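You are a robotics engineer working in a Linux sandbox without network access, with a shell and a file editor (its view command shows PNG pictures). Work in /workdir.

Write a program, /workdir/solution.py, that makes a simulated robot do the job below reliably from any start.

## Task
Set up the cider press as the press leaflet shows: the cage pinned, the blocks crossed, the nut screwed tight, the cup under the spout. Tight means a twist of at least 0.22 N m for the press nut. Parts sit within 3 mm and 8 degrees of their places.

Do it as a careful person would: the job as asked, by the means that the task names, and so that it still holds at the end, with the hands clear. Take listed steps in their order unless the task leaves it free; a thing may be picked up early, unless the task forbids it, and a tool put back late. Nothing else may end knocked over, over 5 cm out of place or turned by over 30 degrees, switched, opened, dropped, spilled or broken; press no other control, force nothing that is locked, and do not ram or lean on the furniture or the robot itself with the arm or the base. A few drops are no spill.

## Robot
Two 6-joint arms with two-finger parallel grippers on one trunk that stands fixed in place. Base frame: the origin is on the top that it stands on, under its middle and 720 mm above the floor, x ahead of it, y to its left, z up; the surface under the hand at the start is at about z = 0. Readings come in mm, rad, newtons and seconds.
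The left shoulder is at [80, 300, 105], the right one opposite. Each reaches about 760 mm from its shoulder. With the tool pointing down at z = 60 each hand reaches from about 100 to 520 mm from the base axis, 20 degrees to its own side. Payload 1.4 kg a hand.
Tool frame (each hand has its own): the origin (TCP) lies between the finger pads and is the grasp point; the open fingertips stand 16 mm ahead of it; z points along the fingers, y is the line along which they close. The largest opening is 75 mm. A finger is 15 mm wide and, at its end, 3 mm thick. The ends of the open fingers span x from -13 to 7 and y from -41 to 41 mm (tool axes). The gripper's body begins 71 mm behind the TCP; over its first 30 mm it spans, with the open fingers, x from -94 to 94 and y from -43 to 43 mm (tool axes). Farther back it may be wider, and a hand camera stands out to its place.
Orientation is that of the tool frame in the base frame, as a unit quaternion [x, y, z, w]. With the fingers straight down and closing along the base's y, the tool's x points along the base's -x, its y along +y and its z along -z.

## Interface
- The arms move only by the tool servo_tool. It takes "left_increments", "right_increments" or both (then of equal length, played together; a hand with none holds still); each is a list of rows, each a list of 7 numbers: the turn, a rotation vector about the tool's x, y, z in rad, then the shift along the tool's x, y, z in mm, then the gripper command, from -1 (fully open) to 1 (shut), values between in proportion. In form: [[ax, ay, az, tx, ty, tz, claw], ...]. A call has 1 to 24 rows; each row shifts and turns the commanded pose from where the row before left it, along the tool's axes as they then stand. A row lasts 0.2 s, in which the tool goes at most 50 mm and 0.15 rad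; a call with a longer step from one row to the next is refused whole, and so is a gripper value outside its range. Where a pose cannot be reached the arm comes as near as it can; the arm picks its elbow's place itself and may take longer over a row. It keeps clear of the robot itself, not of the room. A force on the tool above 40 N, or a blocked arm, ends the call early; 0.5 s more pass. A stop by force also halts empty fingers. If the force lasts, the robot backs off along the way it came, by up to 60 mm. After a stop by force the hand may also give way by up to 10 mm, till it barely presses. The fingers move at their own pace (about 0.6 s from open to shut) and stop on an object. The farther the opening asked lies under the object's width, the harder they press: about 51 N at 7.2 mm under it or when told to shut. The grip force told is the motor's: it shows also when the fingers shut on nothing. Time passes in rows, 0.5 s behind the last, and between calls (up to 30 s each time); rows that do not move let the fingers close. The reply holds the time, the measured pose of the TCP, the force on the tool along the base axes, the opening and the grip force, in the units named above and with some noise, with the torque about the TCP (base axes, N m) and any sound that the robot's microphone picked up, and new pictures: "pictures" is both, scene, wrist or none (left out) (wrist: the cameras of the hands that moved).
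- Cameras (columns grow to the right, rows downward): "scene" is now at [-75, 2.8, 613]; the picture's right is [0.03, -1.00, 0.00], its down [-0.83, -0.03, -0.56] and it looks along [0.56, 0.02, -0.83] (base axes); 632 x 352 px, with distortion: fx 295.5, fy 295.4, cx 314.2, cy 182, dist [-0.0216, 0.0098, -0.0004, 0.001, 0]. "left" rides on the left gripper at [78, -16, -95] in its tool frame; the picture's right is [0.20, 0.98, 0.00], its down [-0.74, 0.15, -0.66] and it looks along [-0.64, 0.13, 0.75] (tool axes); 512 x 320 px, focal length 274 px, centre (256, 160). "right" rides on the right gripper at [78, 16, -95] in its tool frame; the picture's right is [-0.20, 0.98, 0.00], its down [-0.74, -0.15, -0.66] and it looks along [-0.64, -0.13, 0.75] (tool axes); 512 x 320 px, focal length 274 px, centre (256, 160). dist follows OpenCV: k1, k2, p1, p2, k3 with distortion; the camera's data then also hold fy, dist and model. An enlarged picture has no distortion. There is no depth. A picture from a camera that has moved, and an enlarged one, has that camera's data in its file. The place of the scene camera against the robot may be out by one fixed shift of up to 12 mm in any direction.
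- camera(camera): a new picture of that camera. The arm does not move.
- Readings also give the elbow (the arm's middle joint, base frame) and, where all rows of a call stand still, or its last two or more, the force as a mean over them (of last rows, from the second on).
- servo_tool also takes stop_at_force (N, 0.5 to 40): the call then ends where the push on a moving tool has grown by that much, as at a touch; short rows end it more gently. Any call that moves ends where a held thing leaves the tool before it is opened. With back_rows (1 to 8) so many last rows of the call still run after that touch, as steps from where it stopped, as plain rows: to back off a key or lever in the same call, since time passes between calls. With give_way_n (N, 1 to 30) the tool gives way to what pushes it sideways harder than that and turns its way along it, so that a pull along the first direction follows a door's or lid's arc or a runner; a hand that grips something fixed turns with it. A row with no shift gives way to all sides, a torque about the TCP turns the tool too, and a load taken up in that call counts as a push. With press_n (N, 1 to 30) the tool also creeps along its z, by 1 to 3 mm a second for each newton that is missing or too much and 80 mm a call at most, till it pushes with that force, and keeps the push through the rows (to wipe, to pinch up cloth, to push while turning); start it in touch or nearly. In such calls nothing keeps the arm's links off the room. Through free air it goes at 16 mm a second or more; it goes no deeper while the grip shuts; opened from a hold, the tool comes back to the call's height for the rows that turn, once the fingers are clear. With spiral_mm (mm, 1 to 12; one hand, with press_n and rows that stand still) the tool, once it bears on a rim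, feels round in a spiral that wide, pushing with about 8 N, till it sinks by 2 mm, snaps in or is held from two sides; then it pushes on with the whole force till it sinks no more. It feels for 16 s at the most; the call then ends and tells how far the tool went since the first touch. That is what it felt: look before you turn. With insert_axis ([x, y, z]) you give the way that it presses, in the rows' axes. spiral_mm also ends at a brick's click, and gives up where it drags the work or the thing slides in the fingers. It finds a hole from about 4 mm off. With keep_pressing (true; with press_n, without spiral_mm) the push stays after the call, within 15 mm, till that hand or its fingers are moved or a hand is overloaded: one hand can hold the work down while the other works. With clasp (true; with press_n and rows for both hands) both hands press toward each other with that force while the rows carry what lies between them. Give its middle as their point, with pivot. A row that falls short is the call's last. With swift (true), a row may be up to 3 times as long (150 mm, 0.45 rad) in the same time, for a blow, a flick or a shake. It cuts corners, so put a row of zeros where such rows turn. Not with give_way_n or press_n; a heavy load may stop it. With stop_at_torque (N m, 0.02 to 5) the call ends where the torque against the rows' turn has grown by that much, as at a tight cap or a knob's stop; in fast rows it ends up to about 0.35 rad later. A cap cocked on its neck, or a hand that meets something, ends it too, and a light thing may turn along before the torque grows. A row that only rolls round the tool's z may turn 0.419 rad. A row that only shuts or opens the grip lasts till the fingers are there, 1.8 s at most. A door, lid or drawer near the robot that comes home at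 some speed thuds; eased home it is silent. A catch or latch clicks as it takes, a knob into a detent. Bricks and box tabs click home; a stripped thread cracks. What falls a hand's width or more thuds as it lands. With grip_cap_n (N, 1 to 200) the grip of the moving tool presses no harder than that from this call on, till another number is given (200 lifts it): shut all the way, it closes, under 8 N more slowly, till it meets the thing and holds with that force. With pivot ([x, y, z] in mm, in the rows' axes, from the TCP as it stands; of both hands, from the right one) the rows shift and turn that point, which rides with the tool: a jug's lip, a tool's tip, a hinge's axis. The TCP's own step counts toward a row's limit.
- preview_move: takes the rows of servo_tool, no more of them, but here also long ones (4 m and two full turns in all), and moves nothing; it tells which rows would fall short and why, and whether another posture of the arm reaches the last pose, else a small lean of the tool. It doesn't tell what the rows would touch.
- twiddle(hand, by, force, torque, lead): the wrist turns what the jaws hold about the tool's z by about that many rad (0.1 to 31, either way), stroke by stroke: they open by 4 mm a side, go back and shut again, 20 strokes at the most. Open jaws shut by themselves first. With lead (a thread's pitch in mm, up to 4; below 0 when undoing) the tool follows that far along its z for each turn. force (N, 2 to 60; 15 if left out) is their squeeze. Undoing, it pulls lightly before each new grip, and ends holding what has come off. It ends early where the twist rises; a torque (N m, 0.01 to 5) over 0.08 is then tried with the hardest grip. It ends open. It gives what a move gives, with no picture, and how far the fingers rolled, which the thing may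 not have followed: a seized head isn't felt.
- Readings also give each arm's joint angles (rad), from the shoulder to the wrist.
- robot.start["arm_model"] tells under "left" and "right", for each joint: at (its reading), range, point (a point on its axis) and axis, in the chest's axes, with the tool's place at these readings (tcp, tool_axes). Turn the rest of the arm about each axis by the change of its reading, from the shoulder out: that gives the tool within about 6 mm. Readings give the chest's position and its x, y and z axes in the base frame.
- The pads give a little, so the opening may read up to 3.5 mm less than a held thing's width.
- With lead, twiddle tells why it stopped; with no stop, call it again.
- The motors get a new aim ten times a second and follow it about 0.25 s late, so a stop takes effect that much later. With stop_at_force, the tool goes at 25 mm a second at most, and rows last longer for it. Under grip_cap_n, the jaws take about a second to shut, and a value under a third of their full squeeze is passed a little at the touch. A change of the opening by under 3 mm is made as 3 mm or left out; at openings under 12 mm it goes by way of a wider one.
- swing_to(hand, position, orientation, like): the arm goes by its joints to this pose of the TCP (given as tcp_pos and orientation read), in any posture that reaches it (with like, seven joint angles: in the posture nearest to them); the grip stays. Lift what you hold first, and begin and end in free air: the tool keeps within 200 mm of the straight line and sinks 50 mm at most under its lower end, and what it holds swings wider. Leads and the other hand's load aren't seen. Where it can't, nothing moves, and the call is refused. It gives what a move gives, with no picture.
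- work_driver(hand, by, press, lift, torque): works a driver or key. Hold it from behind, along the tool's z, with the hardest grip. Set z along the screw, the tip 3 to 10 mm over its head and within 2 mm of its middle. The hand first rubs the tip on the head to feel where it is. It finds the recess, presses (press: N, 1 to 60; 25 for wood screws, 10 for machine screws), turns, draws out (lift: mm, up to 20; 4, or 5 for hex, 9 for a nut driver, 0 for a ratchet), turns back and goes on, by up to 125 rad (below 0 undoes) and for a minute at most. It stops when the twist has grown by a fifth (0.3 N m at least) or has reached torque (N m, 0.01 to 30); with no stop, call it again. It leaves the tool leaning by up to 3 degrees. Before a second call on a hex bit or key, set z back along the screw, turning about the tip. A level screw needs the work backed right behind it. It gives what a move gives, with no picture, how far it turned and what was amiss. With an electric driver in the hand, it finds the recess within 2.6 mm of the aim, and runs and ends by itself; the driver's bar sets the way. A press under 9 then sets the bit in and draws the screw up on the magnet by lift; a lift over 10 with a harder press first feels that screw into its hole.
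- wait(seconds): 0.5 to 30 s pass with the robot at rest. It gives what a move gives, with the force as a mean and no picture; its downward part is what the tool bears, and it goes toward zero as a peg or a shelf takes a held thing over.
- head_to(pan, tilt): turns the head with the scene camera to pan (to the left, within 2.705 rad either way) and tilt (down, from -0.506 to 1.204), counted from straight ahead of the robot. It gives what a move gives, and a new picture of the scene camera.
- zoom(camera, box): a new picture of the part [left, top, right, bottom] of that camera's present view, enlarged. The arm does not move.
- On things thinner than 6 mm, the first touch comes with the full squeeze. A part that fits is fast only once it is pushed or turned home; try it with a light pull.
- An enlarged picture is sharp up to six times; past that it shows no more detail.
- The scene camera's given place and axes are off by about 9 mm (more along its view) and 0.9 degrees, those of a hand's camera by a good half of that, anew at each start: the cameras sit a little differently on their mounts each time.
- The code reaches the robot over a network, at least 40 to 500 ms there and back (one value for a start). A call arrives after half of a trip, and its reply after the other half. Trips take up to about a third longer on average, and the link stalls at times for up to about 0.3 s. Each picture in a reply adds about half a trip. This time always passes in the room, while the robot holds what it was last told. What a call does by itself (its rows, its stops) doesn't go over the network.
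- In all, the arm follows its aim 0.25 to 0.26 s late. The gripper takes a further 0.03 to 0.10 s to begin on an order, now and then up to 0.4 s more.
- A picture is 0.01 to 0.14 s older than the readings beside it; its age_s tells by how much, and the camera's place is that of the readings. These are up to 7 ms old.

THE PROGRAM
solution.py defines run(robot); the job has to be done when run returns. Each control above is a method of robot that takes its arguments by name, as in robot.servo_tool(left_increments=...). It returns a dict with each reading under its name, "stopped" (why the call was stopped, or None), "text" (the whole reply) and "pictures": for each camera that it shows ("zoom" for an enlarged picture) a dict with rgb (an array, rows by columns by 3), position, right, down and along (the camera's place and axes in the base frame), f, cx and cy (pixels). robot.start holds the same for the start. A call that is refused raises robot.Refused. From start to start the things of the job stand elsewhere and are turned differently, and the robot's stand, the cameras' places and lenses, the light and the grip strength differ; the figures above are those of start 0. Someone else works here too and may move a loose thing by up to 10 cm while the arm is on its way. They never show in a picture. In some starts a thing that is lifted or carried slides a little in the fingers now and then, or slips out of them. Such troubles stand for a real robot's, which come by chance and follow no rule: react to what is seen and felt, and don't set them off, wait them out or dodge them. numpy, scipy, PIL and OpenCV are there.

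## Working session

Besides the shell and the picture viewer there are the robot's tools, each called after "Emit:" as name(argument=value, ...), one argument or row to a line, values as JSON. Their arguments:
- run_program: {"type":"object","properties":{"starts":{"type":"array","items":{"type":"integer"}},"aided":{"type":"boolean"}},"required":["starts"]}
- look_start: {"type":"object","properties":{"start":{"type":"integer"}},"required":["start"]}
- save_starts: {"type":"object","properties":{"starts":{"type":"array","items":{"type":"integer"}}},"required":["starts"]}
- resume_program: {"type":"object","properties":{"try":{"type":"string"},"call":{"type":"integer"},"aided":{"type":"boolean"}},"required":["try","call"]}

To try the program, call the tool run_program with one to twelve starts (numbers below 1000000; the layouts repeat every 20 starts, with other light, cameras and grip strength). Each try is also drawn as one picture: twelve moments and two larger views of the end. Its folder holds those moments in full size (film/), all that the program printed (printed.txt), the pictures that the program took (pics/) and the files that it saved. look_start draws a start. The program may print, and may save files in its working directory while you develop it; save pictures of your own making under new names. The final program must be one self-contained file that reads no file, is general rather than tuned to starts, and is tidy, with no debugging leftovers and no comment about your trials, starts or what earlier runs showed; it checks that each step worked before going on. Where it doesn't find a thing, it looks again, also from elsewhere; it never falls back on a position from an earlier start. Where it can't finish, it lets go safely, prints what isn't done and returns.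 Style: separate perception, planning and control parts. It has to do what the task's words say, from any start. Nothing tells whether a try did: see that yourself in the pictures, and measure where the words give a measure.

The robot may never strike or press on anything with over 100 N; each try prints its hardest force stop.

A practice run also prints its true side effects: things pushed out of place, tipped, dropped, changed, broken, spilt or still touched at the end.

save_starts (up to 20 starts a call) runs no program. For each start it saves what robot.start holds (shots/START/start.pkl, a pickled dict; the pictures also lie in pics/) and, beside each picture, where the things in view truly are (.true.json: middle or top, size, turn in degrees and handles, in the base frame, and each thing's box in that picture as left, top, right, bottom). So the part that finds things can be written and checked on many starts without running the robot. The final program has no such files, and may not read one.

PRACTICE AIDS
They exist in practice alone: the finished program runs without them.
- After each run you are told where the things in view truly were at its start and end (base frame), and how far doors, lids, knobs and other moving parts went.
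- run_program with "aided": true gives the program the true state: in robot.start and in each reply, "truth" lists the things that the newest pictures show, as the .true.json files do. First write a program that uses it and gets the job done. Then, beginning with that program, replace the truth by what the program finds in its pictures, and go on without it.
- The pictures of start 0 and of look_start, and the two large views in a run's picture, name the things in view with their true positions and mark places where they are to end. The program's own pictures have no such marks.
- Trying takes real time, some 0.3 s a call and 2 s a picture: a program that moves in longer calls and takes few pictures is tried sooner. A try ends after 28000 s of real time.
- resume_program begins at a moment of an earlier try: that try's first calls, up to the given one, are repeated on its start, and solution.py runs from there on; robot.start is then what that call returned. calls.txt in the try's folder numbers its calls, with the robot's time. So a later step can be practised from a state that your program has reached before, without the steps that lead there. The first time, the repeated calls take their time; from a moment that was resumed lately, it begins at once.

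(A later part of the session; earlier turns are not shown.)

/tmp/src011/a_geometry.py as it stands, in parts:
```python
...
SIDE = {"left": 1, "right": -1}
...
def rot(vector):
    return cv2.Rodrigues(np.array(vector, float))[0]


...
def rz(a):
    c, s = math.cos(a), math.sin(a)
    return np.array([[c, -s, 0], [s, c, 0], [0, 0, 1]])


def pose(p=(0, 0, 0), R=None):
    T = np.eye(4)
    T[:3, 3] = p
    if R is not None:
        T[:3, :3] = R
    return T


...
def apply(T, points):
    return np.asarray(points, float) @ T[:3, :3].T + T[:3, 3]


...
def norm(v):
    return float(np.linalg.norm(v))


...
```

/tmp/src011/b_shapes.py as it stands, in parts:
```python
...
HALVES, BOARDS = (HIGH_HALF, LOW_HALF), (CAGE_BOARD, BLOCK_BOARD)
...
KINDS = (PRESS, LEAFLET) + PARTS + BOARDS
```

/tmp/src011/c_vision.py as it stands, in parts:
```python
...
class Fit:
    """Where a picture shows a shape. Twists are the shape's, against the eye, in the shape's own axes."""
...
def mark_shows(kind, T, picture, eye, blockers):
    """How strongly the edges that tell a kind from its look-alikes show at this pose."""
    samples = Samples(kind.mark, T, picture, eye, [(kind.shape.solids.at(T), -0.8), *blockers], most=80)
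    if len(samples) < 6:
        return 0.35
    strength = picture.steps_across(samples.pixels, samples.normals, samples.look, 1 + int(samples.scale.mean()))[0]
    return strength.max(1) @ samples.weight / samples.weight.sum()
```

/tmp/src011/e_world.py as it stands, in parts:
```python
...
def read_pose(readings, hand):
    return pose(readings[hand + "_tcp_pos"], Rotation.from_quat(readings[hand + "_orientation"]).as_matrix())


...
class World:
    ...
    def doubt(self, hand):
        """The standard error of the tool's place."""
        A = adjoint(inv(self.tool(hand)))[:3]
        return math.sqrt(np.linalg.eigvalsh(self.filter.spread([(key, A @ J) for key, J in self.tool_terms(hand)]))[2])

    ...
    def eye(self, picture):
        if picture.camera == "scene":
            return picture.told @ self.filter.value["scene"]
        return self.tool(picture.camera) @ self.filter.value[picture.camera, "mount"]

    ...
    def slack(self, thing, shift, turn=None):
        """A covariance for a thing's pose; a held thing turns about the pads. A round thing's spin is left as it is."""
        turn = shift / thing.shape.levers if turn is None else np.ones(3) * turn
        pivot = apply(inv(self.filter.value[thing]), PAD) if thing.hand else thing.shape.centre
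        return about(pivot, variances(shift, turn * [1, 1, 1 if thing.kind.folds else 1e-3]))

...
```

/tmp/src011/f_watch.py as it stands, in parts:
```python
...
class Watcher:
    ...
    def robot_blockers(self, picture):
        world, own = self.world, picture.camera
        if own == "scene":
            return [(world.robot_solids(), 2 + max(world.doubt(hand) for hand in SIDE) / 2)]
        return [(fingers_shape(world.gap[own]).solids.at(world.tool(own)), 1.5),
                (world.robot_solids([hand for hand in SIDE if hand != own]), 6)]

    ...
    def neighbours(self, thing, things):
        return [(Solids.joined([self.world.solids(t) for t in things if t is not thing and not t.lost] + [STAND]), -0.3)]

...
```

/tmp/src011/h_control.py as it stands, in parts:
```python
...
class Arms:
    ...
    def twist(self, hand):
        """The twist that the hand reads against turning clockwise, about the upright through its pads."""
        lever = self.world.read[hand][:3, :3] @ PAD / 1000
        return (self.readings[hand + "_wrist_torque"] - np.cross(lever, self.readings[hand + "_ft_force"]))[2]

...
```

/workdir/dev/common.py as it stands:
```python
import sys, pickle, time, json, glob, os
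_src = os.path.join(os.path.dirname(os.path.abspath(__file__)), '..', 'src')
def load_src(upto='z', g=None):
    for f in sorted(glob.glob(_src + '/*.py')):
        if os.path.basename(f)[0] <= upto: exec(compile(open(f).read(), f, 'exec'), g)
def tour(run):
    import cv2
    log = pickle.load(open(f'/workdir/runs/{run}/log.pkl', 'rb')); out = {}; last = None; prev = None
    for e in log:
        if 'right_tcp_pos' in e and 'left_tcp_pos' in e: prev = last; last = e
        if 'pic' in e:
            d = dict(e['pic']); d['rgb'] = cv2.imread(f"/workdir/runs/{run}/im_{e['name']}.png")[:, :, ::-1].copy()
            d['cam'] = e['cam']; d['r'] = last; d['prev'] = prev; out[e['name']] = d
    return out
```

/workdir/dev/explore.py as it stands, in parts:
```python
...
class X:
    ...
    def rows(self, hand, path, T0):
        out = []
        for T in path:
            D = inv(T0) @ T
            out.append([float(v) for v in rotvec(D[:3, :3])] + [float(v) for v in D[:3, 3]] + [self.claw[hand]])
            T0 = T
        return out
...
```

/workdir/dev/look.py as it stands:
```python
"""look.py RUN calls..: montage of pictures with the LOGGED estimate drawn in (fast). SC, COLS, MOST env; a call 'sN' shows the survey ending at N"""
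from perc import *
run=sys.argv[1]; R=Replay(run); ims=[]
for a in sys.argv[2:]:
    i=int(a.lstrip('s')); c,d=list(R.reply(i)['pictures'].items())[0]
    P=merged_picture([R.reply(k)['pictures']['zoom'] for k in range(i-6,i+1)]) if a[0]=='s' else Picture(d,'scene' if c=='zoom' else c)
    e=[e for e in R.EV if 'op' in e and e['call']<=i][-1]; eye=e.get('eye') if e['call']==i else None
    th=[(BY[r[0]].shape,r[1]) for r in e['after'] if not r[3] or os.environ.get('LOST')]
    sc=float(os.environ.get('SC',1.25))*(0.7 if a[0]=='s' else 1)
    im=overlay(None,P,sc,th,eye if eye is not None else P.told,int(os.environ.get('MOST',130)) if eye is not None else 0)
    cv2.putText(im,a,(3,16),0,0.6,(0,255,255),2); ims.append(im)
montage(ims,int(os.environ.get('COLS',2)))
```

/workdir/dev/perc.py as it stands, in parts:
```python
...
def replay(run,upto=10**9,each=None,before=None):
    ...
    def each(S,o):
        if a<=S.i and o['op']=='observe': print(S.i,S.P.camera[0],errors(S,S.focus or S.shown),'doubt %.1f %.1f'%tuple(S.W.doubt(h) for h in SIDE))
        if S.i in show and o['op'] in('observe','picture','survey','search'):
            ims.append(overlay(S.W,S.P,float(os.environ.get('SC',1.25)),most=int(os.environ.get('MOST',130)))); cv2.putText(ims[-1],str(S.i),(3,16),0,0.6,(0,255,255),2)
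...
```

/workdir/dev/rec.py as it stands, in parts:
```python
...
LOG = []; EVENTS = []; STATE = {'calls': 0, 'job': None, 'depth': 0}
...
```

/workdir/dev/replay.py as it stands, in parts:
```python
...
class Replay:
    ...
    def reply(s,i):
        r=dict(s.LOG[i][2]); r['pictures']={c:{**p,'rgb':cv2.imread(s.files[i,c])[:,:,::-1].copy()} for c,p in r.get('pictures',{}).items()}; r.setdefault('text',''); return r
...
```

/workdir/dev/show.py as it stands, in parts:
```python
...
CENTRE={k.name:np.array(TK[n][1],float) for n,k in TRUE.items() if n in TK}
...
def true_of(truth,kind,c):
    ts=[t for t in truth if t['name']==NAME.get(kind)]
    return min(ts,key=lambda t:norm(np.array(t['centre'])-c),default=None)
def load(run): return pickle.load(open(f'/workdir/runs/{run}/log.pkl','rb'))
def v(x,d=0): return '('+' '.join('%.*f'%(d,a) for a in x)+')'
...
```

View /workdir/tmp/m.png

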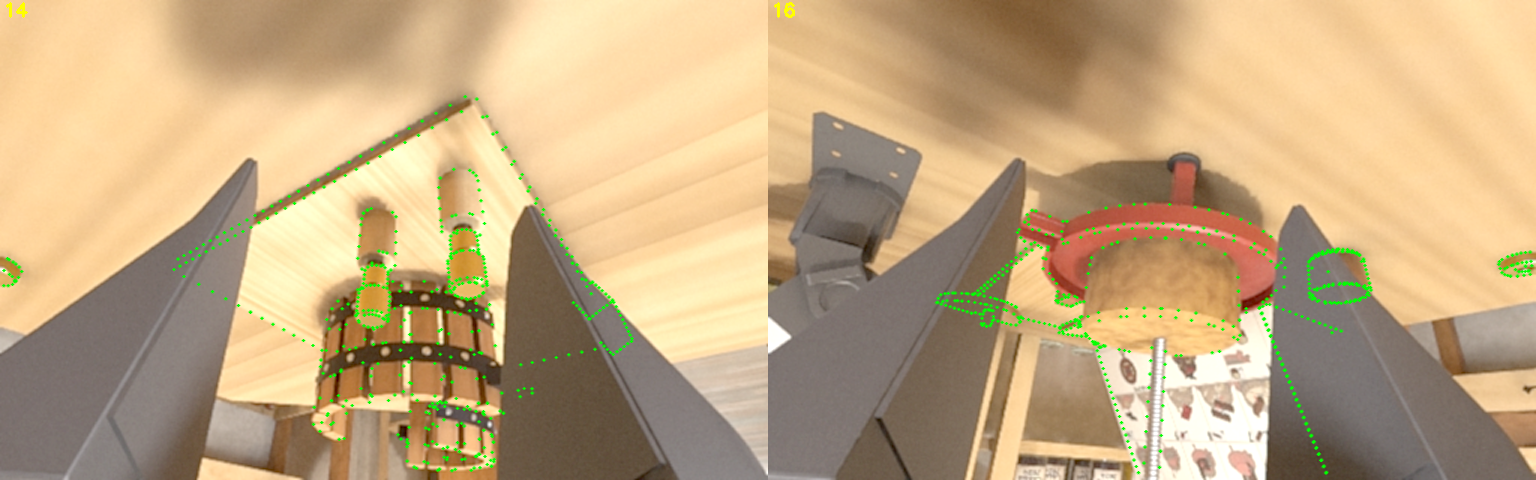

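```bash
cd /workdir && export OMP_NUM_THREADS=1 OPENBLAS_NUM_THREADS=1; cat > tmp/q3.py <<'E'
import sys,glob; exec(open('/workdir/dev/show.py').read().split("if __name__")[0])
np.set_printoptions(precision=1, suppress=True, linewidth=170)
tot=0
for run in sorted(os.listdir('runs')):
    if run<'010': continue
    try: LOG,EV=load(run)
    except Exception: continue
    last={h:read_pose(LOG[0][2],h) for h in SIDE}; prev={h:None for h in SIDE}
    for i,(n,kw,r) in enumerate(LOG):
        if 'refused' in r or 'clock' not in r: continue
        for h in SIDE:
            T=read_pose(r,h)
            if h+'_increments' in kw:
                C=last[h]
                for row in kw[h+'_increments']: C=C@pose(row[3:6],rot(np.array(row[:3])))
                d=norm((C-last[h])[:3,3]); miss=(T-C)[:3,3]
                if d<30 and not r['stopped']:
                    tot+=1
                    if norm(miss)>5.5:
                        tag=[e['tag'] for e in EV if e['call']<i and e['tag'][0]=='>'][-1]
                        print(run,i,h[0],tag,'cmd',v((C-last[h])[:3,3],1),'miss',v(miss,1),'F',v(r[h+'_ft_force']),[k[:9] for k in kw if 'incr' not in k],'prev',prev[h])
                prev[h]=([k[:9] for k in kw if 'incr' not in k],bool(r['stopped']))
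            last[h]=T
print(tot)
E
python3 tmp/q3.py | cut -c1-170
```

```text
010_start22 235 r >take cmd (-0.2 0.2 29.9) miss (-0.4 1.1 -5.8) F (-0 0 -2) ['stop_at_f'] prev (['grip_cap_'], False)
010_start22 274 r >take cmd (-0.2 0.0 30.0) miss (-0.9 -0.4 -7.3) F (-2 1 -4) ['stop_at_f'] prev (['grip_cap_'], False)
010_start22 312 r >take cmd (-0.2 -0.0 29.9) miss (-1.5 -0.2 -6.3) F (3 -0 -2) ['stop_at_f'] prev (['grip_cap_'], False)
010_start23 40 r >lower cmd (0.4 -0.1 -28.3) miss (-1.1 -0.1 6.5) F (-1 -4 -2) ['stop_at_f'] prev ([], False)
010_start23 46 r >let_go cmd (-1.6 -3.6 -8.0) miss (1.6 3.4 7.6) F (-1 -0 1) [] prev ([], False)
010_start23 97 l >let_go cmd (-2.0 3.4 -7.8) miss (2.4 -3.0 7.3) F (1 -2 1) [] prev ([], False)
010_start23 243 r >take cmd (-0.2 0.1 29.6) miss (-0.6 -0.0 -8.0) F (0 -0 -2) ['stop_at_f'] prev (['grip_cap_'], False)
010_start23 272 r >take cmd (-0.2 0.2 29.6) miss (-1.0 1.6 -6.1) F (0 -0 -2) ['stop_at_f'] prev (['grip_cap_'], False)
010_start23 326 r >take cmd (-0.2 0.0 29.6) miss (-2.1 -0.2 -7.2) F (1 0 -3) ['stop_at_f'] prev (['grip_cap_'], False)
010_start23 364 r >let_go cmd (0.0 0.0 0.0) miss (-3.8 -5.8 -4.1) F (-0 0 3) [] prev ([], False)
010_start23 522 l >take cmd (0.1 -0.1 29.6) miss (-3.3 1.8 -5.5) F (-0 1 -1) ['stop_at_f'] prev (['grip_cap_'], False)
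010_start23 548 l >take cmd (-2.7 -2.5 8.3) miss (-0.7 2.0 6.4) F (-5 8 -8) [] prev ([], False)
010_start23 566 l >lower cmd (-0.4 -0.6 -28.4) miss (2.7 -2.4 4.3) F (-0 0 2) ['stop_at_f'] prev ([], False)
010_start23 625 r >let_go cmd (-0.1 0.4 23.9) miss (0.0 0.0 -9.5) F (-0 0 -1) [] prev ([], False)
010_start23 639 r >lower cmd (-3.7 2.6 -3.5) miss (0.5 0.3 -7.4) F (1 3 -0) [] prev ([], False)
010_start23 653 r >let_go cmd (-0.4 -0.2 24.2) miss (0.3 1.3 -5.4) F (-1 -5 -2) [] prev ([], False)
010_start23 672 r >lower cmd (-10.1 -9.3 0.7) miss (3.2 11.8 2.0) F (0 1 1) [] prev ([], False)
010_start23 673 r >lower cmd (-3.3 -11.2 -2.0) miss (2.7 10.1 2.2) F (1 2 -3) [] prev ([], False)
010_start23 674 r >lower cmd (-2.7 -10.1 -2.2) miss (2.3 8.5 2.1) F (2 6 -2) [] prev ([], False)
010_start23 677 r >lower cmd (-4.7 -9.2 -1.9) miss (5.0 7.6 3.2) F (3 6 -2) [] prev ([], False)
010_start23 678 r >lower cmd (-4.9 -7.0 -3.4) miss (4.9 6.1 3.8) F (3 5 -2) [] prev ([], False)
010_start23 679 r >lower cmd (-4.9 -6.0 -3.8) miss (4.9 5.2 4.1) F (5 9 -0) [] prev ([], False)
010_start23 680 r >lower cmd (-4.9 -5.1 -4.1) miss (4.7 4.6 4.3) F (6 7 -2) [] prev ([], False)
010_start23 683 r >lower cmd (-4.5 -7.0 -4.6) miss (4.8 5.3 4.4) F (3 10 0) [] prev ([], False)
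010_start23 684 r >lower cmd (-4.8 -4.7 -4.6) miss (4.8 4.1 4.7) F (5 9 1) [] prev ([], False)
010_start23 685 r >lower cmd (-4.8 -4.0 -4.7) miss (4.4 3.4 4.0) F (6 8 2) [] prev ([], False)
010_start23 686 r >lower cmd (-4.4 -3.2 -4.0) miss (4.2 2.7 3.5) F (8 7 2) [] prev ([], False)
010_start23 697 r >let_go cmd (0.0 0.0 0.0) miss (-0.7 1.0 -9.8) F (0 1 1) [] prev (['stop_at_f'], False)
010_start23 715 r >take cmd (-0.1 0.0 29.5) miss (-3.4 1.0 -7.6) F (0 -0 -2) ['stop_at_f'] prev (['grip_cap_'], False)
010_start23 730 r >lower cmd (-0.2 0.1 -29.3) miss (2.0 0.7 6.2) F (0 0 2) ['stop_at_f'] prev ([], False)
010_start23 733 r >lower cmd (-1.6 -1.2 -7.0) miss (1.8 1.0 5.8) F (-5 1 2) [] prev (['stop_at_f'], False)
010_start23 746 r >lower cmd (-0.0 -0.2 -26.8) miss (2.0 0.9 7.1) F (-3 -2 4) ['stop_at_f'] prev ([], False)
010_start23 749 r >lower cmd (-1.7 -0.7 -7.4) miss (1.4 0.6 5.6) F (-2 -1 9) [] prev (['stop_at_f'], False)
010_start23 765 r >lower cmd (-0.8 -0.4 -28.5) miss (1.3 1.0 15.5) F (-5 -3 7) ['stop_at_f'] prev ([], False)
010_start23 807 r >take cmd (-0.0 0.0 29.5) miss (-1.7 1.3 -6.0) F (-0 0 -2) ['stop_at_f'] prev (['grip_cap_'], False)
010_start23 822 r >lower cmd (-0.3 -0.2 -28.8) miss (1.7 -1.0 6.5) F (0 1 2) ['stop_at_f'] prev ([], False)
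010_start23 825 r >lower cmd (-1.6 0.9 -7.1) miss (1.8 -0.7 6.4) F (-3 -0 8) [] prev (['stop_at_f'], False)
010_start23 840 r >lower cmd (-0.3 0.7 -28.0) miss (2.1 0.2 6.1) F (-5 0 -0) ['stop_at_f'] prev ([], False)
010_start23 843 r >lower cmd (-1.7 -0.4 -6.7) miss (1.5 0.6 6.3) F (-6 -0 7) [] prev (['stop_at_f'], False)
010_start23 875 r >take cmd (-1.0 -0.9 -23.7) miss (0.4 0.5 5.6) F (1 1 1) ['stop_at_f'] prev ([], False)
010_start23 880 r >take cmd (-0.0 -0.1 29.6) miss (-1.0 -1.5 -5.8) F (0 0 -2) ['stop_at_f'] prev (['grip_cap_'], False)
010_start23 912 r >take cmd (-0.0 -0.1 29.6) miss (0.0 -2.5 -6.3) F (0 2 -2) ['stop_at_f'] prev (['grip_cap_'], False)
010_start27 69 l >let_go cmd (-2.1 3.7 -8.3) miss (2.0 -3.6 7.4) F (1 -0 1) [] prev (['stop_at_f'], False)
010_start27 108 r >take cmd (1.2 -2.6 -3.9) miss (-1.3 -0.4 -5.7) F (1 2 0) [] prev ([], False)
010_start27 219 r >take cmd (-0.2 0.1 29.9) miss (-0.1 -0.4 -8.2) F (-3 3 -3) ['stop_at_f'] prev (['grip_cap_'], False)
010_start27 485 r >let_go cmd (-5.0 -3.0 -8.7) miss (5.0 2.7 8.2) F (-1 -0 3) [] prev ([], False)
010_start27 508 l >drag cmd (0.3 -0.5 -19.7) miss (2.2 -2.4 4.7) F (0 -0 0) [] prev ([], False)
010_start27 523 r >take cmd (-1.8 0.5 -23.5) miss (0.6 1.5 5.7) F (0 1 2) ['stop_at_f'] prev ([], False)
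010_start27 526 r >take cmd (-0.1 -0.1 30.0) miss (-2.7 -1.3 -9.1) F (-3 -6 -4) ['stop_at_f'] prev (['grip_cap_'], False)
010_start27 604 r >stir cmd (-14.3 8.7 0.4) miss (6.5 -2.4 -2.8) F (2 1 2) [] prev ([], False)
010_start28 41 l >let_go cmd (-2.3 5.8 -4.9) miss (1.8 -4.5 2.8) F (1 1 1) [] prev (['stop_at_f'], False)
010_start28 230 r >take cmd (-0.3 0.2 29.8) miss (-1.3 1.4 -7.9) F (-0 -0 -1) ['stop_at_f'] prev (['grip_cap_'], False)
010_start28 410 r >take cmd (-0.2 0.1 29.8) miss (-1.2 -0.9 -6.3) F (1 -0 -1) ['stop_at_f'] prev (['grip_cap_'], False)
010_start28 471 r >let_go cmd (-5.8 -3.6 -9.8) miss (5.0 3.5 9.0) F (0 1 2) [] prev (['stop_at_f'], False)
010_start28 588 r >let_go cmd (-5.7 -3.4 -9.7) miss (5.2 3.4 9.0) F (0 0 1) [] prev (['stop_at_f'], False)
010_start29 65 l >let_go cmd (-2.0 4.1 -8.7) miss (1.0 -4.2 7.0) F (1 0 0) [] prev ([], False)
010_start29 197 r >take cmd (-0.2 0.1 29.8) miss (-1.3 1.3 -5.3) F (1 -1 -1) ['stop_at_f'] prev (['grip_cap_'], False)
010_start29 258 r >take cmd (-0.0 -0.0 29.6) miss (-2.3 -3.9 -9.2) F (-0 0 -2) ['stop_at_f'] prev (['grip_cap_'], False)
010_start29 319 r >take cmd (-0.0 -0.1 29.4) miss (-1.2 -3.6 -7.4) F (0 0 -3) ['stop_at_f'] prev (['grip_cap_'], False)
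010_start29 402 r >take cmd (-0.0 -0.1 29.4) miss (-1.1 -3.0 -7.1) F (-0 0 -1) ['stop_at_f'] prev (['grip_cap_'], False)
010_start29 550 r >let_go cmd (-5.2 -2.2 -8.6) miss (4.7 2.6 8.3) F (0 -2 0) [] prev ([], False)
010_start29 561 r >take cmd (-0.2 -0.2 29.8) miss (-1.9 -2.9 -12.5) F (-7 -6 -3) ['stop_at_f'] prev (['grip_cap_'], False)
010_start29 621 r >let_go cmd (0.0 0.0 0.0) miss (3.9 0.2 -4.0) F (-1 -1 -4) [] prev ([], False)
010_start29 655 r >stir cmd (0.1 -0.2 -28.4) miss (-0.8 0.1 10.4) F (1 -1 6) ['stop_at_f'] prev ([], False)
010_start29 669 r >stir cmd (0.9 0.4 -28.3) miss (-0.6 0.4 10.7) F (-1 -1 7) ['stop_at_f'] prev ([], False)
010_start29 684 r >stir cmd (0.2 -0.5 -28.3) miss (-0.9 -0.4 10.0) F (-1 0 6) ['stop_at_f'] prev ([], False)
010_start29 781 r >take cmd (-0.2 -0.1 30.0) miss (-0.6 -0.6 -5.8) F (-0 -0 -2) ['stop_at_f'] prev (['grip_cap_'], False)
010_start33 68 l >let_go cmd (-2.0 4.1 -8.7) miss (1.1 -4.1 6.9) F (-1 1 -2) [] prev (['stop_at_f'], False)
010_start33 251 r >take cmd (-0.1 0.1 29.8) miss (-0.1 0.9 -7.1) F (-0 0 -2) ['stop_at_f'] prev (['grip_cap_'], False)
010_start33 274 r >take cmd (0.0 -0.0 29.6) miss (-3.0 1.2 -5.9) F (0 -0 -2) ['stop_at_f'] prev (['grip_cap_'], False)
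010_start33 283 r >lower cmd (0.3 0.1 -26.9) miss (0.6 0.3 6.6) F (-0 -4 0) ['stop_at_f'] prev ([], False)
010_start33 402 r >take cmd (-0.1 0.0 29.8) miss (-1.0 0.1 -6.1) F (-1 -0 -1) ['stop_at_f'] prev (['grip_cap_'], False)
010_start33 531 r >take cmd (-0.1 0.0 29.8) miss (-0.5 0.2 -6.1) F (-1 0 -2) ['stop_at_f'] prev (['grip_cap_'], False)
010_start33 624 r >let_go cmd (-6.2 -3.1 -9.8) miss (5.8 3.3 9.3) F (-0 1 3) [] prev (['stop_at_f'], False)
010_start33 636 l >take cmd (-0.2 0.1 29.7) miss (-2.8 1.7 -7.2) F (3 -1 -1) ['stop_at_f'] prev (['grip_cap_'], False)
010_start33 744 l >stroke cmd (-0.9 0.0 -24.0) miss (0.8 -1.0 -5.7) F (1 -2 0) ['stop_at_f'] prev ([], False)
010_start33 773 l >stroke cmd (-0.6 0.1 -23.3) miss (0.2 -2.0 -5.3) F (1 -2 1) ['stop_at_f'] prev ([], False)
010_start33 840 l >take cmd (-0.3 0.0 29.7) miss (-3.6 1.4 -8.1) F (2 -1 -2) ['stop_at_f'] prev (['grip_cap_'], False)
010_start33 851 l >lower cmd (-0.4 0.6 -6.0) miss (0.4 -0.5 5.9) F (1 -0 0) [] prev (['stop_at_f'], False)
010_start33 861 l >lower cmd (0.9 1.8 -8.2) miss (-1.0 -1.8 8.1) F (-0 0 1) [] prev (['stop_at_f'], False)
010_start33 872 l >lower cmd (0.1 1.3 -6.5) miss (-0.1 -1.3 6.4) F (0 0 0) [] prev (['stop_at_f'], False)
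010_start33 910 l >take cmd (-0.2 0.0 29.9) miss (-0.5 -0.0 -6.3) F (-0 -0 -2) ['stop_at_f'] prev (['grip_cap_'], False)
010_start33 919 l >lower cmd (1.1 -0.9 -29.4) miss (1.4 -2.7 5.7) F (-0 0 0) ['stop_at_f'] prev ([], False)
010_start33 942 r >take cmd (-0.1 -0.1 29.9) miss (-0.7 -0.1 -7.4) F (3 2 -0) ['stop_at_f'] prev (['grip_cap_'], False)
011_start20 21 r >withdraw cmd (-7.2 -9.2 15.1) miss (7.5 8.5 -14.1) F (0 1 -1) [] prev ([], False)
011_start20 66 l >let_go cmd (-1.3 3.3 -5.8) miss (1.0 -1.6 5.3) F (1 -1 1) [] prev (['stop_at_f'], False)
011_start20 80 r >take cmd (0.0 0.0 0.0) miss (4.3 3.8 1.6) F (0 0 -1) ['grip_cap_'] prev ([], False)
011_start20 81 r >take cmd (1.4 0.6 6.4) miss (-1.8 -1.1 -5.4) F (3 4 1) ['stop_at_f'] prev (['grip_cap_'], False)
011_start20 128 l >let_go cmd (-1.3 3.2 -5.8) miss (0.8 -3.4 5.4) F (2 -2 2) [] prev (['stop_at_f'], False)
011_start20 149 l >lower cmd (4.6 1.2 -9.0) miss (-3.1 -0.1 8.5) F (-1 0 3) [] prev ([], False)
011_start20 150 l >lower cmd (2.3 0.0 -6.5) miss (-1.5 -0.8 5.9) F (-1 -1 7) [] prev ([], False)
011_start20 151 l >lower cmd (1.7 0.7 -6.1) miss (-0.8 -2.0 5.6) F (-2 1 5) [] prev ([], False)
011_start20 152 l >lower cmd (1.0 1.6 -5.8) miss (0.6 -3.9 5.0) F (-4 7 1) [] prev ([], False)
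011_start20 153 l >lower cmd (-0.3 4.4 -7.0) miss (0.7 -5.9 6.4) F (-3 8 2) [] prev ([], False)
011_start20 156 l >lower cmd (1.0 5.6 -7.4) miss (-1.0 -3.2 8.0) F (-1 -5 14) [] prev ([], False)
011_start20 157 l >lower cmd (0.8 2.5 -6.2) miss (-0.3 -3.2 5.2) F (-1 -3 12) [] prev ([], False)
011_start20 158 l >lower cmd (0.4 3.0 -5.5) miss (-0.1 -4.1 5.4) F (-1 -4 13) [] prev ([], False)
011_start20 159 l >lower cmd (0.1 3.8 -5.4) miss (0.2 -3.4 5.0) F (-2 -1 12) [] prev ([], False)
011_start20 160 l >lower cmd (-0.2 4.6 -6.9) miss (0.6 -3.6 6.3) F (-3 1 12) [] prev ([], False)
011_start20 163 l >lower cmd (-0.3 4.5 -6.7) miss (-0.2 -1.6 7.2) F (-3 -2 14) [] prev ([], False)
011_start20 167 l >lower cmd (-0.9 3.1 -5.6) miss (0.9 -2.8 5.1) F (-4 3 14) [] prev ([], False)
011_start20 228 l >let_go cmd (-2.4 3.9 -8.4) miss (2.2 -3.6 7.9) F (-0 -1 1) [] prev (['stop_at_f'], False)
011_start20 263 r >take cmd (0.0 0.0 0.0) miss (4.5 3.5 1.0) F (1 2 0) ['grip_cap_'] prev (['stop_at_f'], False)
011_start20 276 r >lower cmd (-4.4 -6.2 -4.0) miss (2.8 5.3 2.9) F (-2 -2 -3) [] prev (['stop_at_f'], False)
011_start20 287 r >lower cmd (-4.6 -4.7 -5.5) miss (3.7 5.4 3.4) F (1 1 2) [] prev (['stop_at_f'], False)
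011_start21 67 l >let_go cmd (-2.1 4.0 -8.3) miss (1.5 -3.5 7.9) F (-0 -2 -0) [] prev ([], False)
011_start21 226 r >take cmd (-0.2 0.1 29.8) miss (-1.8 1.0 -8.8) F (0 0 -1) ['stop_at_f'] prev (['grip_cap_'], False)
011_start21 262 r >take cmd (-0.2 0.1 29.8) miss (-1.5 0.4 -5.4) F (2 -0 -2) ['stop_at_f'] prev (['grip_cap_'], False)
011_start21 442 r >take cmd (-0.1 0.0 29.8) miss (-1.1 0.7 -5.5) F (0 0 -1) ['stop_at_f'] prev (['grip_cap_'], False)
011_start21 466 l >take cmd (-0.0 0.0 29.5) miss (-1.4 1.9 -5.5) F (-0 2 -2) ['stop_at_f'] prev (['grip_cap_'], False)
011_start21 532 r >let_go cmd (-5.6 -2.7 -8.9) miss (5.4 2.6 8.5) F (0 1 2) [] prev (['stop_at_f'], False)
011_start21 548 r >take cmd (-0.0 -0.1 29.7) miss (-0.5 -4.5 -9.2) F (0 -1 -3) ['stop_at_f'] prev (['grip_cap_'], False)
011_start21 576 r >take cmd (-1.3 -0.1 -2.5) miss (-1.8 0.7 -6.0) F (-9 -5 -1) [] prev (['stop_at_f'], False)
011_start21 646 l >stroke cmd (0.7 0.3 -23.2) miss (0.1 -1.1 -5.4) F (0 -3 1) ['stop_at_f'] prev ([], False)
011_start25 58 l >let_go cmd (-1.9 3.5 -7.6) miss (1.7 -3.4 7.2) F (1 -1 2) [] prev (['stop_at_f'], False)
011_start25 137 r >take cmd (1.6 1.2 5.8) miss (-1.3 -1.8 -5.4) F (-2 -0 -6) ['stop_at_f'] prev (['grip_cap_'], False)
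011_start25 161 r >take cmd (-1.1 -2.4 -1.9) miss (-0.6 -1.5 -7.7) F (-4 -7 -2) [] prev (['stop_at_f'], False)
011_start25 244 r >take cmd (1.0 -0.4 -21.5) miss (3.5 -0.8 4.3) F (-1 0 -0) ['stop_at_f'] prev ([], False)
011_start25 248 r >take cmd (-0.2 0.1 29.8) miss (-2.7 0.3 -5.0) F (-1 2 -2) ['stop_at_f'] prev (['grip_cap_'], False)
011_start25 270 r >take cmd (-0.2 0.1 29.8) miss (0.1 1.1 -6.4) F (-0 -0 -2) ['stop_at_f'] prev (['grip_cap_'], False)
011_start25 341 r >take cmd (-0.2 0.1 29.8) miss (0.3 0.3 -6.2) F (-0 0 -2) ['stop_at_f'] prev (['grip_cap_'], False)
011_start25 372 r >take cmd (0.3 0.4 -22.3) miss (2.7 -0.1 5.1) F (0 0 1) ['stop_at_f'] prev ([], False)
011_start25 399 r >take cmd (0.0 -0.0 29.8) miss (-1.1 2.0 -5.0) F (-0 -1 -2) ['stop_at_f'] prev (['grip_cap_'], False)
011_start25 429 r >take cmd (-0.1 0.1 29.8) miss (-1.6 0.5 -6.1) F (1 1 -1) ['stop_at_f'] prev (['grip_cap_'], False)
011_start25 487 l >take cmd (-0.3 0.4 29.6) miss (-1.5 1.9 -5.5) F (1 -0 -2) ['stop_at_f'] prev (['grip_cap_'], False)
011_start25 553 r >let_go cmd (-5.4 -2.9 -9.4) miss (4.7 2.9 8.9) F (0 1 4) [] prev (['stop_at_f'], False)
011_start25 592 r >take cmd (-0.1 -0.2 29.8) miss (-1.3 -3.9 -10.3) F (-1 -1 -2) ['stop_at_f'] prev (['grip_cap_'], False)
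011_start25 698 l >stroke cmd (0.9 0.2 -24.3) miss (0.8 -1.1 -7.4) F (1 -2 1) ['stop_at_f'] prev ([], False)
011_start25 774 l >take cmd (-0.5 0.2 29.6) miss (-3.1 2.3 -9.6) F (1 -1 -2) ['stop_at_f'] prev (['grip_cap_'], False)
011_start26 67 l >let_go cmd (-1.8 3.1 -6.4) miss (1.0 -3.4 6.5) F (-0 -0 2) [] prev ([], False)
011_start26 82 r >take cmd (1.1 0.4 6.8) miss (-0.6 -0.8 -5.7) F (2 2 -2) ['stop_at_f'] prev (['grip_cap_'], False)
011_start26 151 l >let_go cmd (-3.1 4.4 -9.4) miss (2.3 -4.4 8.7) F (-0 -2 1) [] prev ([], False)
011_start26 233 r >take cmd (-0.2 0.1 29.8) miss (0.6 -0.1 -5.6) F (0 -0 -2) ['stop_at_f'] prev (['grip_cap_'], False)
011_start26 469 r >let_go cmd (-4.4 -3.1 -9.4) miss (3.9 3.3 8.8) F (1 -0 2) [] prev ([], False)
011_start26 485 r >take cmd (-0.0 -0.0 29.8) miss (-1.5 -2.1 -9.7) F (-2 -1 -0) ['stop_at_f'] prev (['grip_cap_'], False)
011_start26 680 r >take cmd (1.0 0.3 -24.9) miss (-0.9 0.6 21.9) F (-0 -0 2) ['stop_at_f'] prev ([], False)
011_start30 59 l >let_go cmd (-2.1 4.0 -8.7) miss (2.1 -2.6 8.5) F (0 -0 0) [] prev (['stop_at_f'], False)
011_start30 199 r >take cmd (-0.2 0.1 29.8) miss (-1.0 1.0 -8.1) F (0 -1 -2) ['stop_at_f'] prev (['grip_cap_'], False)
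011_start30 261 r >take cmd (-0.1 0.1 29.6) miss (-2.9 2.3 -6.4) F (-1 -1 -1) ['stop_at_f'] prev (['grip_cap_'], False)
011_start30 297 r >take cmd (-0.2 0.1 29.8) miss (0.9 0.3 -6.3) F (-1 -0 -4) ['stop_at_f'] prev (['grip_cap_'], False)
011_start30 453 l >let_go cmd (-11.5 12.6 -18.4) miss (10.8 -12.1 17.1) F (-0 1 4) [] prev ([], False)
011_start30 489 r >let_go cmd (-5.2 -2.8 -9.0) miss (4.6 3.4 8.5) F (1 -0 2) [] prev (['stop_at_f'], False)
011_start30 506 r >take cmd (-0.1 -0.1 29.8) miss (-1.7 -2.8 -11.6) F (-8 -5 -2) ['stop_at_f'] prev (['grip_cap_'], False)
011_start30 681 l >stroke cmd (0.4 1.3 -23.3) miss (0.7 -1.5 -5.4) F (1 -2 1) ['stop_at_f'] prev ([], False)
011_start38 84 l >lower cmd (0.4 1.7 2.8) miss (0.1 -1.1 -5.7) F (1 -1 -2) [] prev ([], False)
011_start38 272 r >take cmd (-0.2 0.1 29.9) miss (-0.3 0.0 -6.2) F (5 -1 -2) ['stop_at_f'] prev (['grip_cap_'], False)
011_start38 577 r >let_go cmd (-5.1 -2.4 -9.0) miss (4.8 1.6 8.4) F (1 1 2) [] prev (['stop_at_f'], False)
011_start38 590 r >take cmd (-0.2 -0.1 29.9) miss (-4.1 -2.9 -15.0) F (-0 0 -2) ['stop_at_f'] prev (['grip_cap_'], False)
011_start38 703 l >stroke cmd (7.1 1.0 0.6) miss (8.1 8.0 -0.3) F (-1 5 -0) ['stop_at_t'] prev (['grip_cap_'], False)
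011_start38 704 l >stroke cmd (0.0 0.0 0.0) miss (-6.6 -6.0 2.2) F (-1 1 -1) [] prev (['stop_at_t'], False)
3062
```

```bash
cd /workdir && export OMP_NUM_THREADS=1 OPENBLAS_NUM_THREADS=1; python3 dev/show.py 011_start20 71 84 | cut -c1-150; python3 - <<'E'
import pickle
LOG,EV=pickle.load(open('runs/011_start20/log.pkl','rb'))
print(LOG[83][2]['stopped'])
E
COLS=3 SC=1 MOST=200 python3 dev/look.py 011_start20 19 74 76 82 96 98
```

```text
 71 t91 l n13 d432.0 (355.4 299.3 409.7) F(1 -0 4) g26.0 
 72 zoom pres @(234 -106 105) low- (4.0 -1.7 -0.6)  
 72>make_room 
 72>do low-eyed cage half
 72>adjust low-eyed cage half low-eyed half
 72>take low-eyed half right 0.4
 73 t96 r n13 d368.7 (215.8 -60.2 214.8) F(1 0 3) g25.7 
 74 camera low- (-0.6 -1.0 2.8)
 75 t98 r n6 d43.0 (204.3 -43.7 174.8) F(3 4 3) g25.7 
 76 camera low- (0.1 -2.9 1.2) t2/0
 77 t99 r n2 d3.0 (202.4 -46.3 175.3) F(1 2 1) g25.7 
 78 t102 r n8 d23.7 (204.6 -43.5 152.6) F(-1 2 1) g25.7 stop_at_f=18.0 
 79 t102 r n1 d1.4 (204.3 -44.5 151.5) F(-0 1 0) g25.7 
 80 t104 r n1 d0.0 (208.6 -40.7 153.1) F(0 0 -1) g9.5 grip_cap_=200.0 
 81 t104 r n1 d6.5 (208.2 -41.2 154.1) F(3 4 1) g9.5 stop_at_f=None 
 82 camera low-* (-0.5 -5.0 0.5) t2/1
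 82>lower 
 82!lower low-eyed half cannot be put down as it is held
 82>recover 
 82>withdraw left
 82>withdraw right
 83 t106 r n6 d39.0 (207.7 -46.2 182.1) F(0 0 0) g0.0 STOP stopped in row 4 (right hand): the held thing left the tool; the commanded pose is now the 
 83!withdraw low-eyed half slipped out of fingers
 83>recover 
 83>withdraw left
 83>withdraw right
 84 t108 r n6 d35.8 (206.2 -47.7 218.4) F(-1 -2 -1) g0.0 

stopped in row 4 (right hand): the held thing left the tool; the commanded pose is now the measured one
```

View /workdir/tmp/m.png

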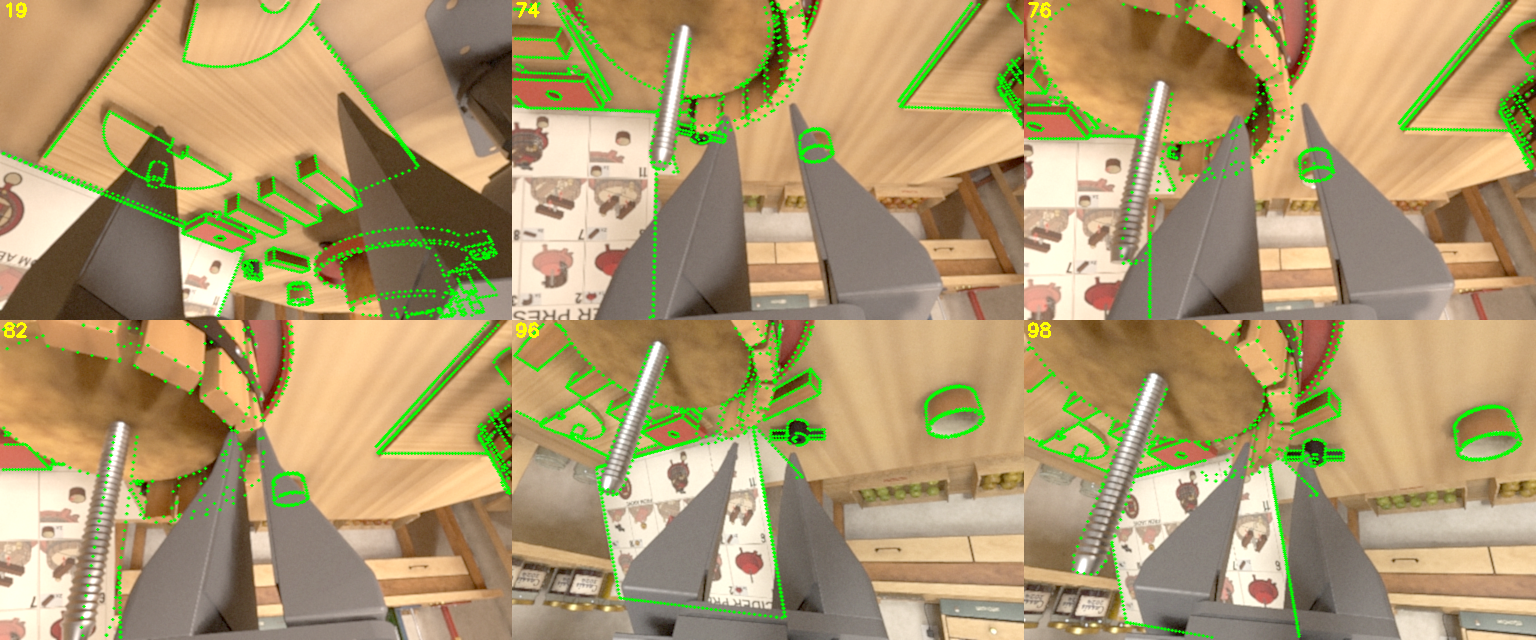

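```bash
cd /workdir && export OMP_NUM_THREADS=1 OPENBLAS_NUM_THREADS=1; cat > tmp/q4.py <<'E'
import sys; sys.path.insert(0,'/workdir/dev')
from perc import *
run=sys.argv[1]; calls=list(map(int,sys.argv[2:]))
inner=Watcher.follow; innerF=Fit.__init__; ON=[False]
def F(self,shape,*a,**k):
    innerF(self,shape,*a,**k)
    if ON[0]: print('   fit',next((k.name[:6] for k in KINDS if k.shape is shape),'group'),'n',len(self.samples),'match %.2f far %.1f'%(self.match,getattr(self,'far',0)),'tw',v(self.twist[:3],1),v(self.twist[3:]*1000))
Fit.__init__=F
def before(S,o):
    ON[0]=S.i in calls and o['op']=='observe'
    if ON[0]: print(S.i,S.P.camera,'doubt %.1f %.1f'%tuple(S.W.doubt(h) for h in SIDE))
replay(run,max(calls),None,before)
E
(python3 tmp/q4.py 011_start38 14 16 25 27 > tmp/a.txt &  python3 tmp/q4.py 011_start20 19 74 76 > tmp/b.txt; wait); cat tmp/a.txt tmp/b.txt
```

```text
0 no thing for calibrate
0 no thing for calibrate
14 left doubt 12.0 16.4
   fit group n 194 match 0.57 far 4.7 tw (-9.8 -12.5 8.4) (-31 5 21)
   fit high-e n 226 match 0.60 far 1.4 tw (0.8 -1.2 0.3) (-15 -8 6)
   fit low-ey n 108 match 0.57 far 2.6 tw (-0.6 -0.9 0.5) (7 -6 -7)
   fit cage b n 245 match 0.64 far 2.5 tw (-1.1 -1.9 1.4) (-5 1 2)
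   fit pin n 63 match 0.65 far 1.4 tw (0.0 1.2 0.4) (9 2 -1)
   fit pin n 63 match 0.60 far 1.4 tw (-0.8 0.3 0.8) (17 7 0)
   fit block n 23 match 0.57 far 39.0 tw (-4.7 0.9 9.3) (-23 -89 79)
16 left doubt 5.4 16.4
   fit press n 289 match 0.61 far 22.5 tw (8.9 8.8 3.3) (-13 0 23)
   fit lid n 4 match 0.00 far 0.0 tw (0.0 0.0 0.0) (0 0 0)
   fit cup n 0 match 0.00 far 0.0 tw (0.0 0.0 0.0) (0 0 0)
   fit plate n 0 match 0.00 far 0.0 tw (0.0 0.0 0.0) (0 0 0)
   fit block  n 11 match 0.46 far 5.6 tw (-1.8 -3.3 2.1) (-8 -3 1)
   fit lid n 34 match 0.58 far 7.1 tw (-1.1 -6.2 3.9) (6 -3 -8)
   fit block n 17 match 0.76 far 1.1 tw (0.4 1.4 1.4) (15 7 -2)
   fit block n 0 match 0.00 far 0.0 tw (0.0 0.0 0.0) (0 0 0)
   fit block n 0 match 0.00 far 0.0 tw (0.0 0.0 0.0) (0 0 0)
25 left doubt 5.0 4.1
   fit low-ey n 183 match 0.31 far 14.2 tw (4.3 18.6 0.1) (3 -2 14)
   fit low-ey n 183 match 0.32 far 8.5 tw (8.0 18.1 -2.5) (-1 -29 7)
27 left doubt 5.2 4.1
   fit low-ey n 144 match 0.27 far 9.6 tw (0.3 9.1 3.7) (14 -4 8)
   fit low-ey n 161 match 0.41 far 10.2 tw (10.3 18.7 -0.0) (12 21 36)
0 no thing for calibrate
0 no thing for calibrate
19 right doubt 4.8 11.9
   fit group n 135 match 0.49 far 15.2 tw (-24.3 4.2 14.1) (17 38 -10)
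   fit press n 86 match 0.61 far 2.8 tw (-4.0 2.5 5.7) (7 -0 6)
   fit lid n 90 match 0.62 far 0.6 tw (-0.9 -0.1 0.1) (1 -2 3)
   fit lid n 106 match 0.56 far 2.5 tw (1.0 1.8 -1.6) (11 6 -1)
   fit block  n 144 match 0.63 far 5.8 tw (4.2 -0.7 0.1) (2 -11 -14)
   fit block n 65 match 0.66 far 1.6 tw (0.9 -0.2 1.1) (-19 -17 -2)
   fit high-e n 0 match 0.00 far 0.0 tw (0.0 0.0 0.0) (0 0 0)
   fit block n 68 match 0.69 far 2.0 tw (1.4 0.5 1.7) (-41 -6 2)
   fit plate n 86 match 0.79 far 2.3 tw (-0.5 -0.9 -0.4) (24 -11 -5)
   fit block n 65 match 0.68 far 4.1 tw (1.3 0.1 2.1) (-58 4 -9)
   fit block n 57 match 0.66 far 8.2 tw (-0.0 -1.7 0.2) (-26 8 -42)
74 right doubt 2.2 7.0
   fit group n 194 match 0.39 far 20.4 tw (-17.2 27.4 -1.4) (35 6 25)
   fit press n 236 match 0.64 far 11.1 tw (0.8 1.0 -1.9) (-14 -2 0)
   fit low-ey n 156 match 0.56 far 2.4 tw (0.3 -0.0 -0.1) (2 2 -8)
   fit low-ey n 158 match 0.57 far 0.4 tw (1.3 0.4 -1.2) (6 -6 -16)
   fit high-e n 84 match 0.56 far 8.5 tw (-4.4 0.8 -1.8) (-3 -3 -8)
   fit block n 6 match 0.00 far 0.0 tw (0.0 0.0 0.0) (0 0 0)
   fit pin n 0 match 0.00 far 0.0 tw (0.0 0.0 0.0) (0 0 0)
76 right doubt 2.2 1.7
   fit press n 178 match 0.65 far 1.5 tw (1.1 0.7 0.4) (2 -5 2)
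   fit low-ey n 133 match 0.63 far 1.5 tw (0.3 -0.1 -0.4) (-1 2 -4)
   fit high-e n 164 match 0.64 far 3.5 tw (0.2 -0.6 2.0) (-5 -2 3)
   fit block n 1 match 0.00 far 0.0 tw (0.0 0.0 0.0) (0 0 0)
   fit nut n 11 match 0.70 far 2.4 tw (1.2 -0.0 -0.6) (5 -3 1)
```

```bash
cd /workdir && export OMP_NUM_THREADS=1 OPENBLAS_NUM_THREADS=1; cat > dev/alias.py <<'E'
"""alias.py RUN upto: matches of the halves as they are believed to lie and turned by a stave; doubts at hover"""
import sys; sys.path.insert(0,'/workdir/dev')
from perc import *
run=sys.argv[1]; rows=[]; doubts=[]
def before(S,o):
    if o['op']=='observe' and S.P.camera!='scene': S.doubt=S.W.doubt(S.P.camera)
def each(S,o):
    if o['op'] not in('observe',): return
    W,P=S.W,S.P
    if P.camera!='scene': doubts.append((S.i,P.camera,S.doubt,[(t.kind.name,t in S.shown,t.share,bool(t.hand)) for t in S.focus]))
    for t in S.focus:
        if t.kind in HALVES and t in S.shown and len(S.focus)<8:
            T=W.pose(t); eye=W.eye(P); bl=S.V.robot_blockers(P)+S.V.neighbours(t,W.things)
            fits=[Fit(t.shape,T@pose(R=rz(a)),P,eye,W.slack(t,1.0),bl,shifts=False) for a in np.radians([0,-20,20])]
            c=apply(T,CENTRE[t.kind.name]); tr=true_of(S.reply.get('truth',[]),t.kind.name,c)
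            rows.append((S.i,P.camera,t.kind.name[:3],bool(t.hand),t.share,[f.match for f in fits],[mark_shows(t.kind,f.pose,P,eye,bl) for f in fits],[len(f.samples) for f in fits],None if tr is None else c-tr['centre']))
replay(run,int(sys.argv[2]),each,before)
pickle.dump((rows,doubts),open(f'/workdir/tmp/alias_{run}.pkl','wb'))
E
( (for r in "011_start20 300" "011_start25 260" "011_start21 260"; do timeout 500 python3 dev/alias.py $r >/dev/null; done) & (for r in "011_start38 300" "011_start26 260" "011_start30 260"; do timeout 500 python3 dev/alias.py $r > /dev/null; done); wait); ls tmp/alias*
```

```text
tmp/alias_011_start20.pkl
tmp/alias_011_start21.pkl
tmp/alias_011_start25.pkl
tmp/alias_011_start26.pkl
tmp/alias_011_start30.pkl
tmp/alias_011_start38.pkl
```

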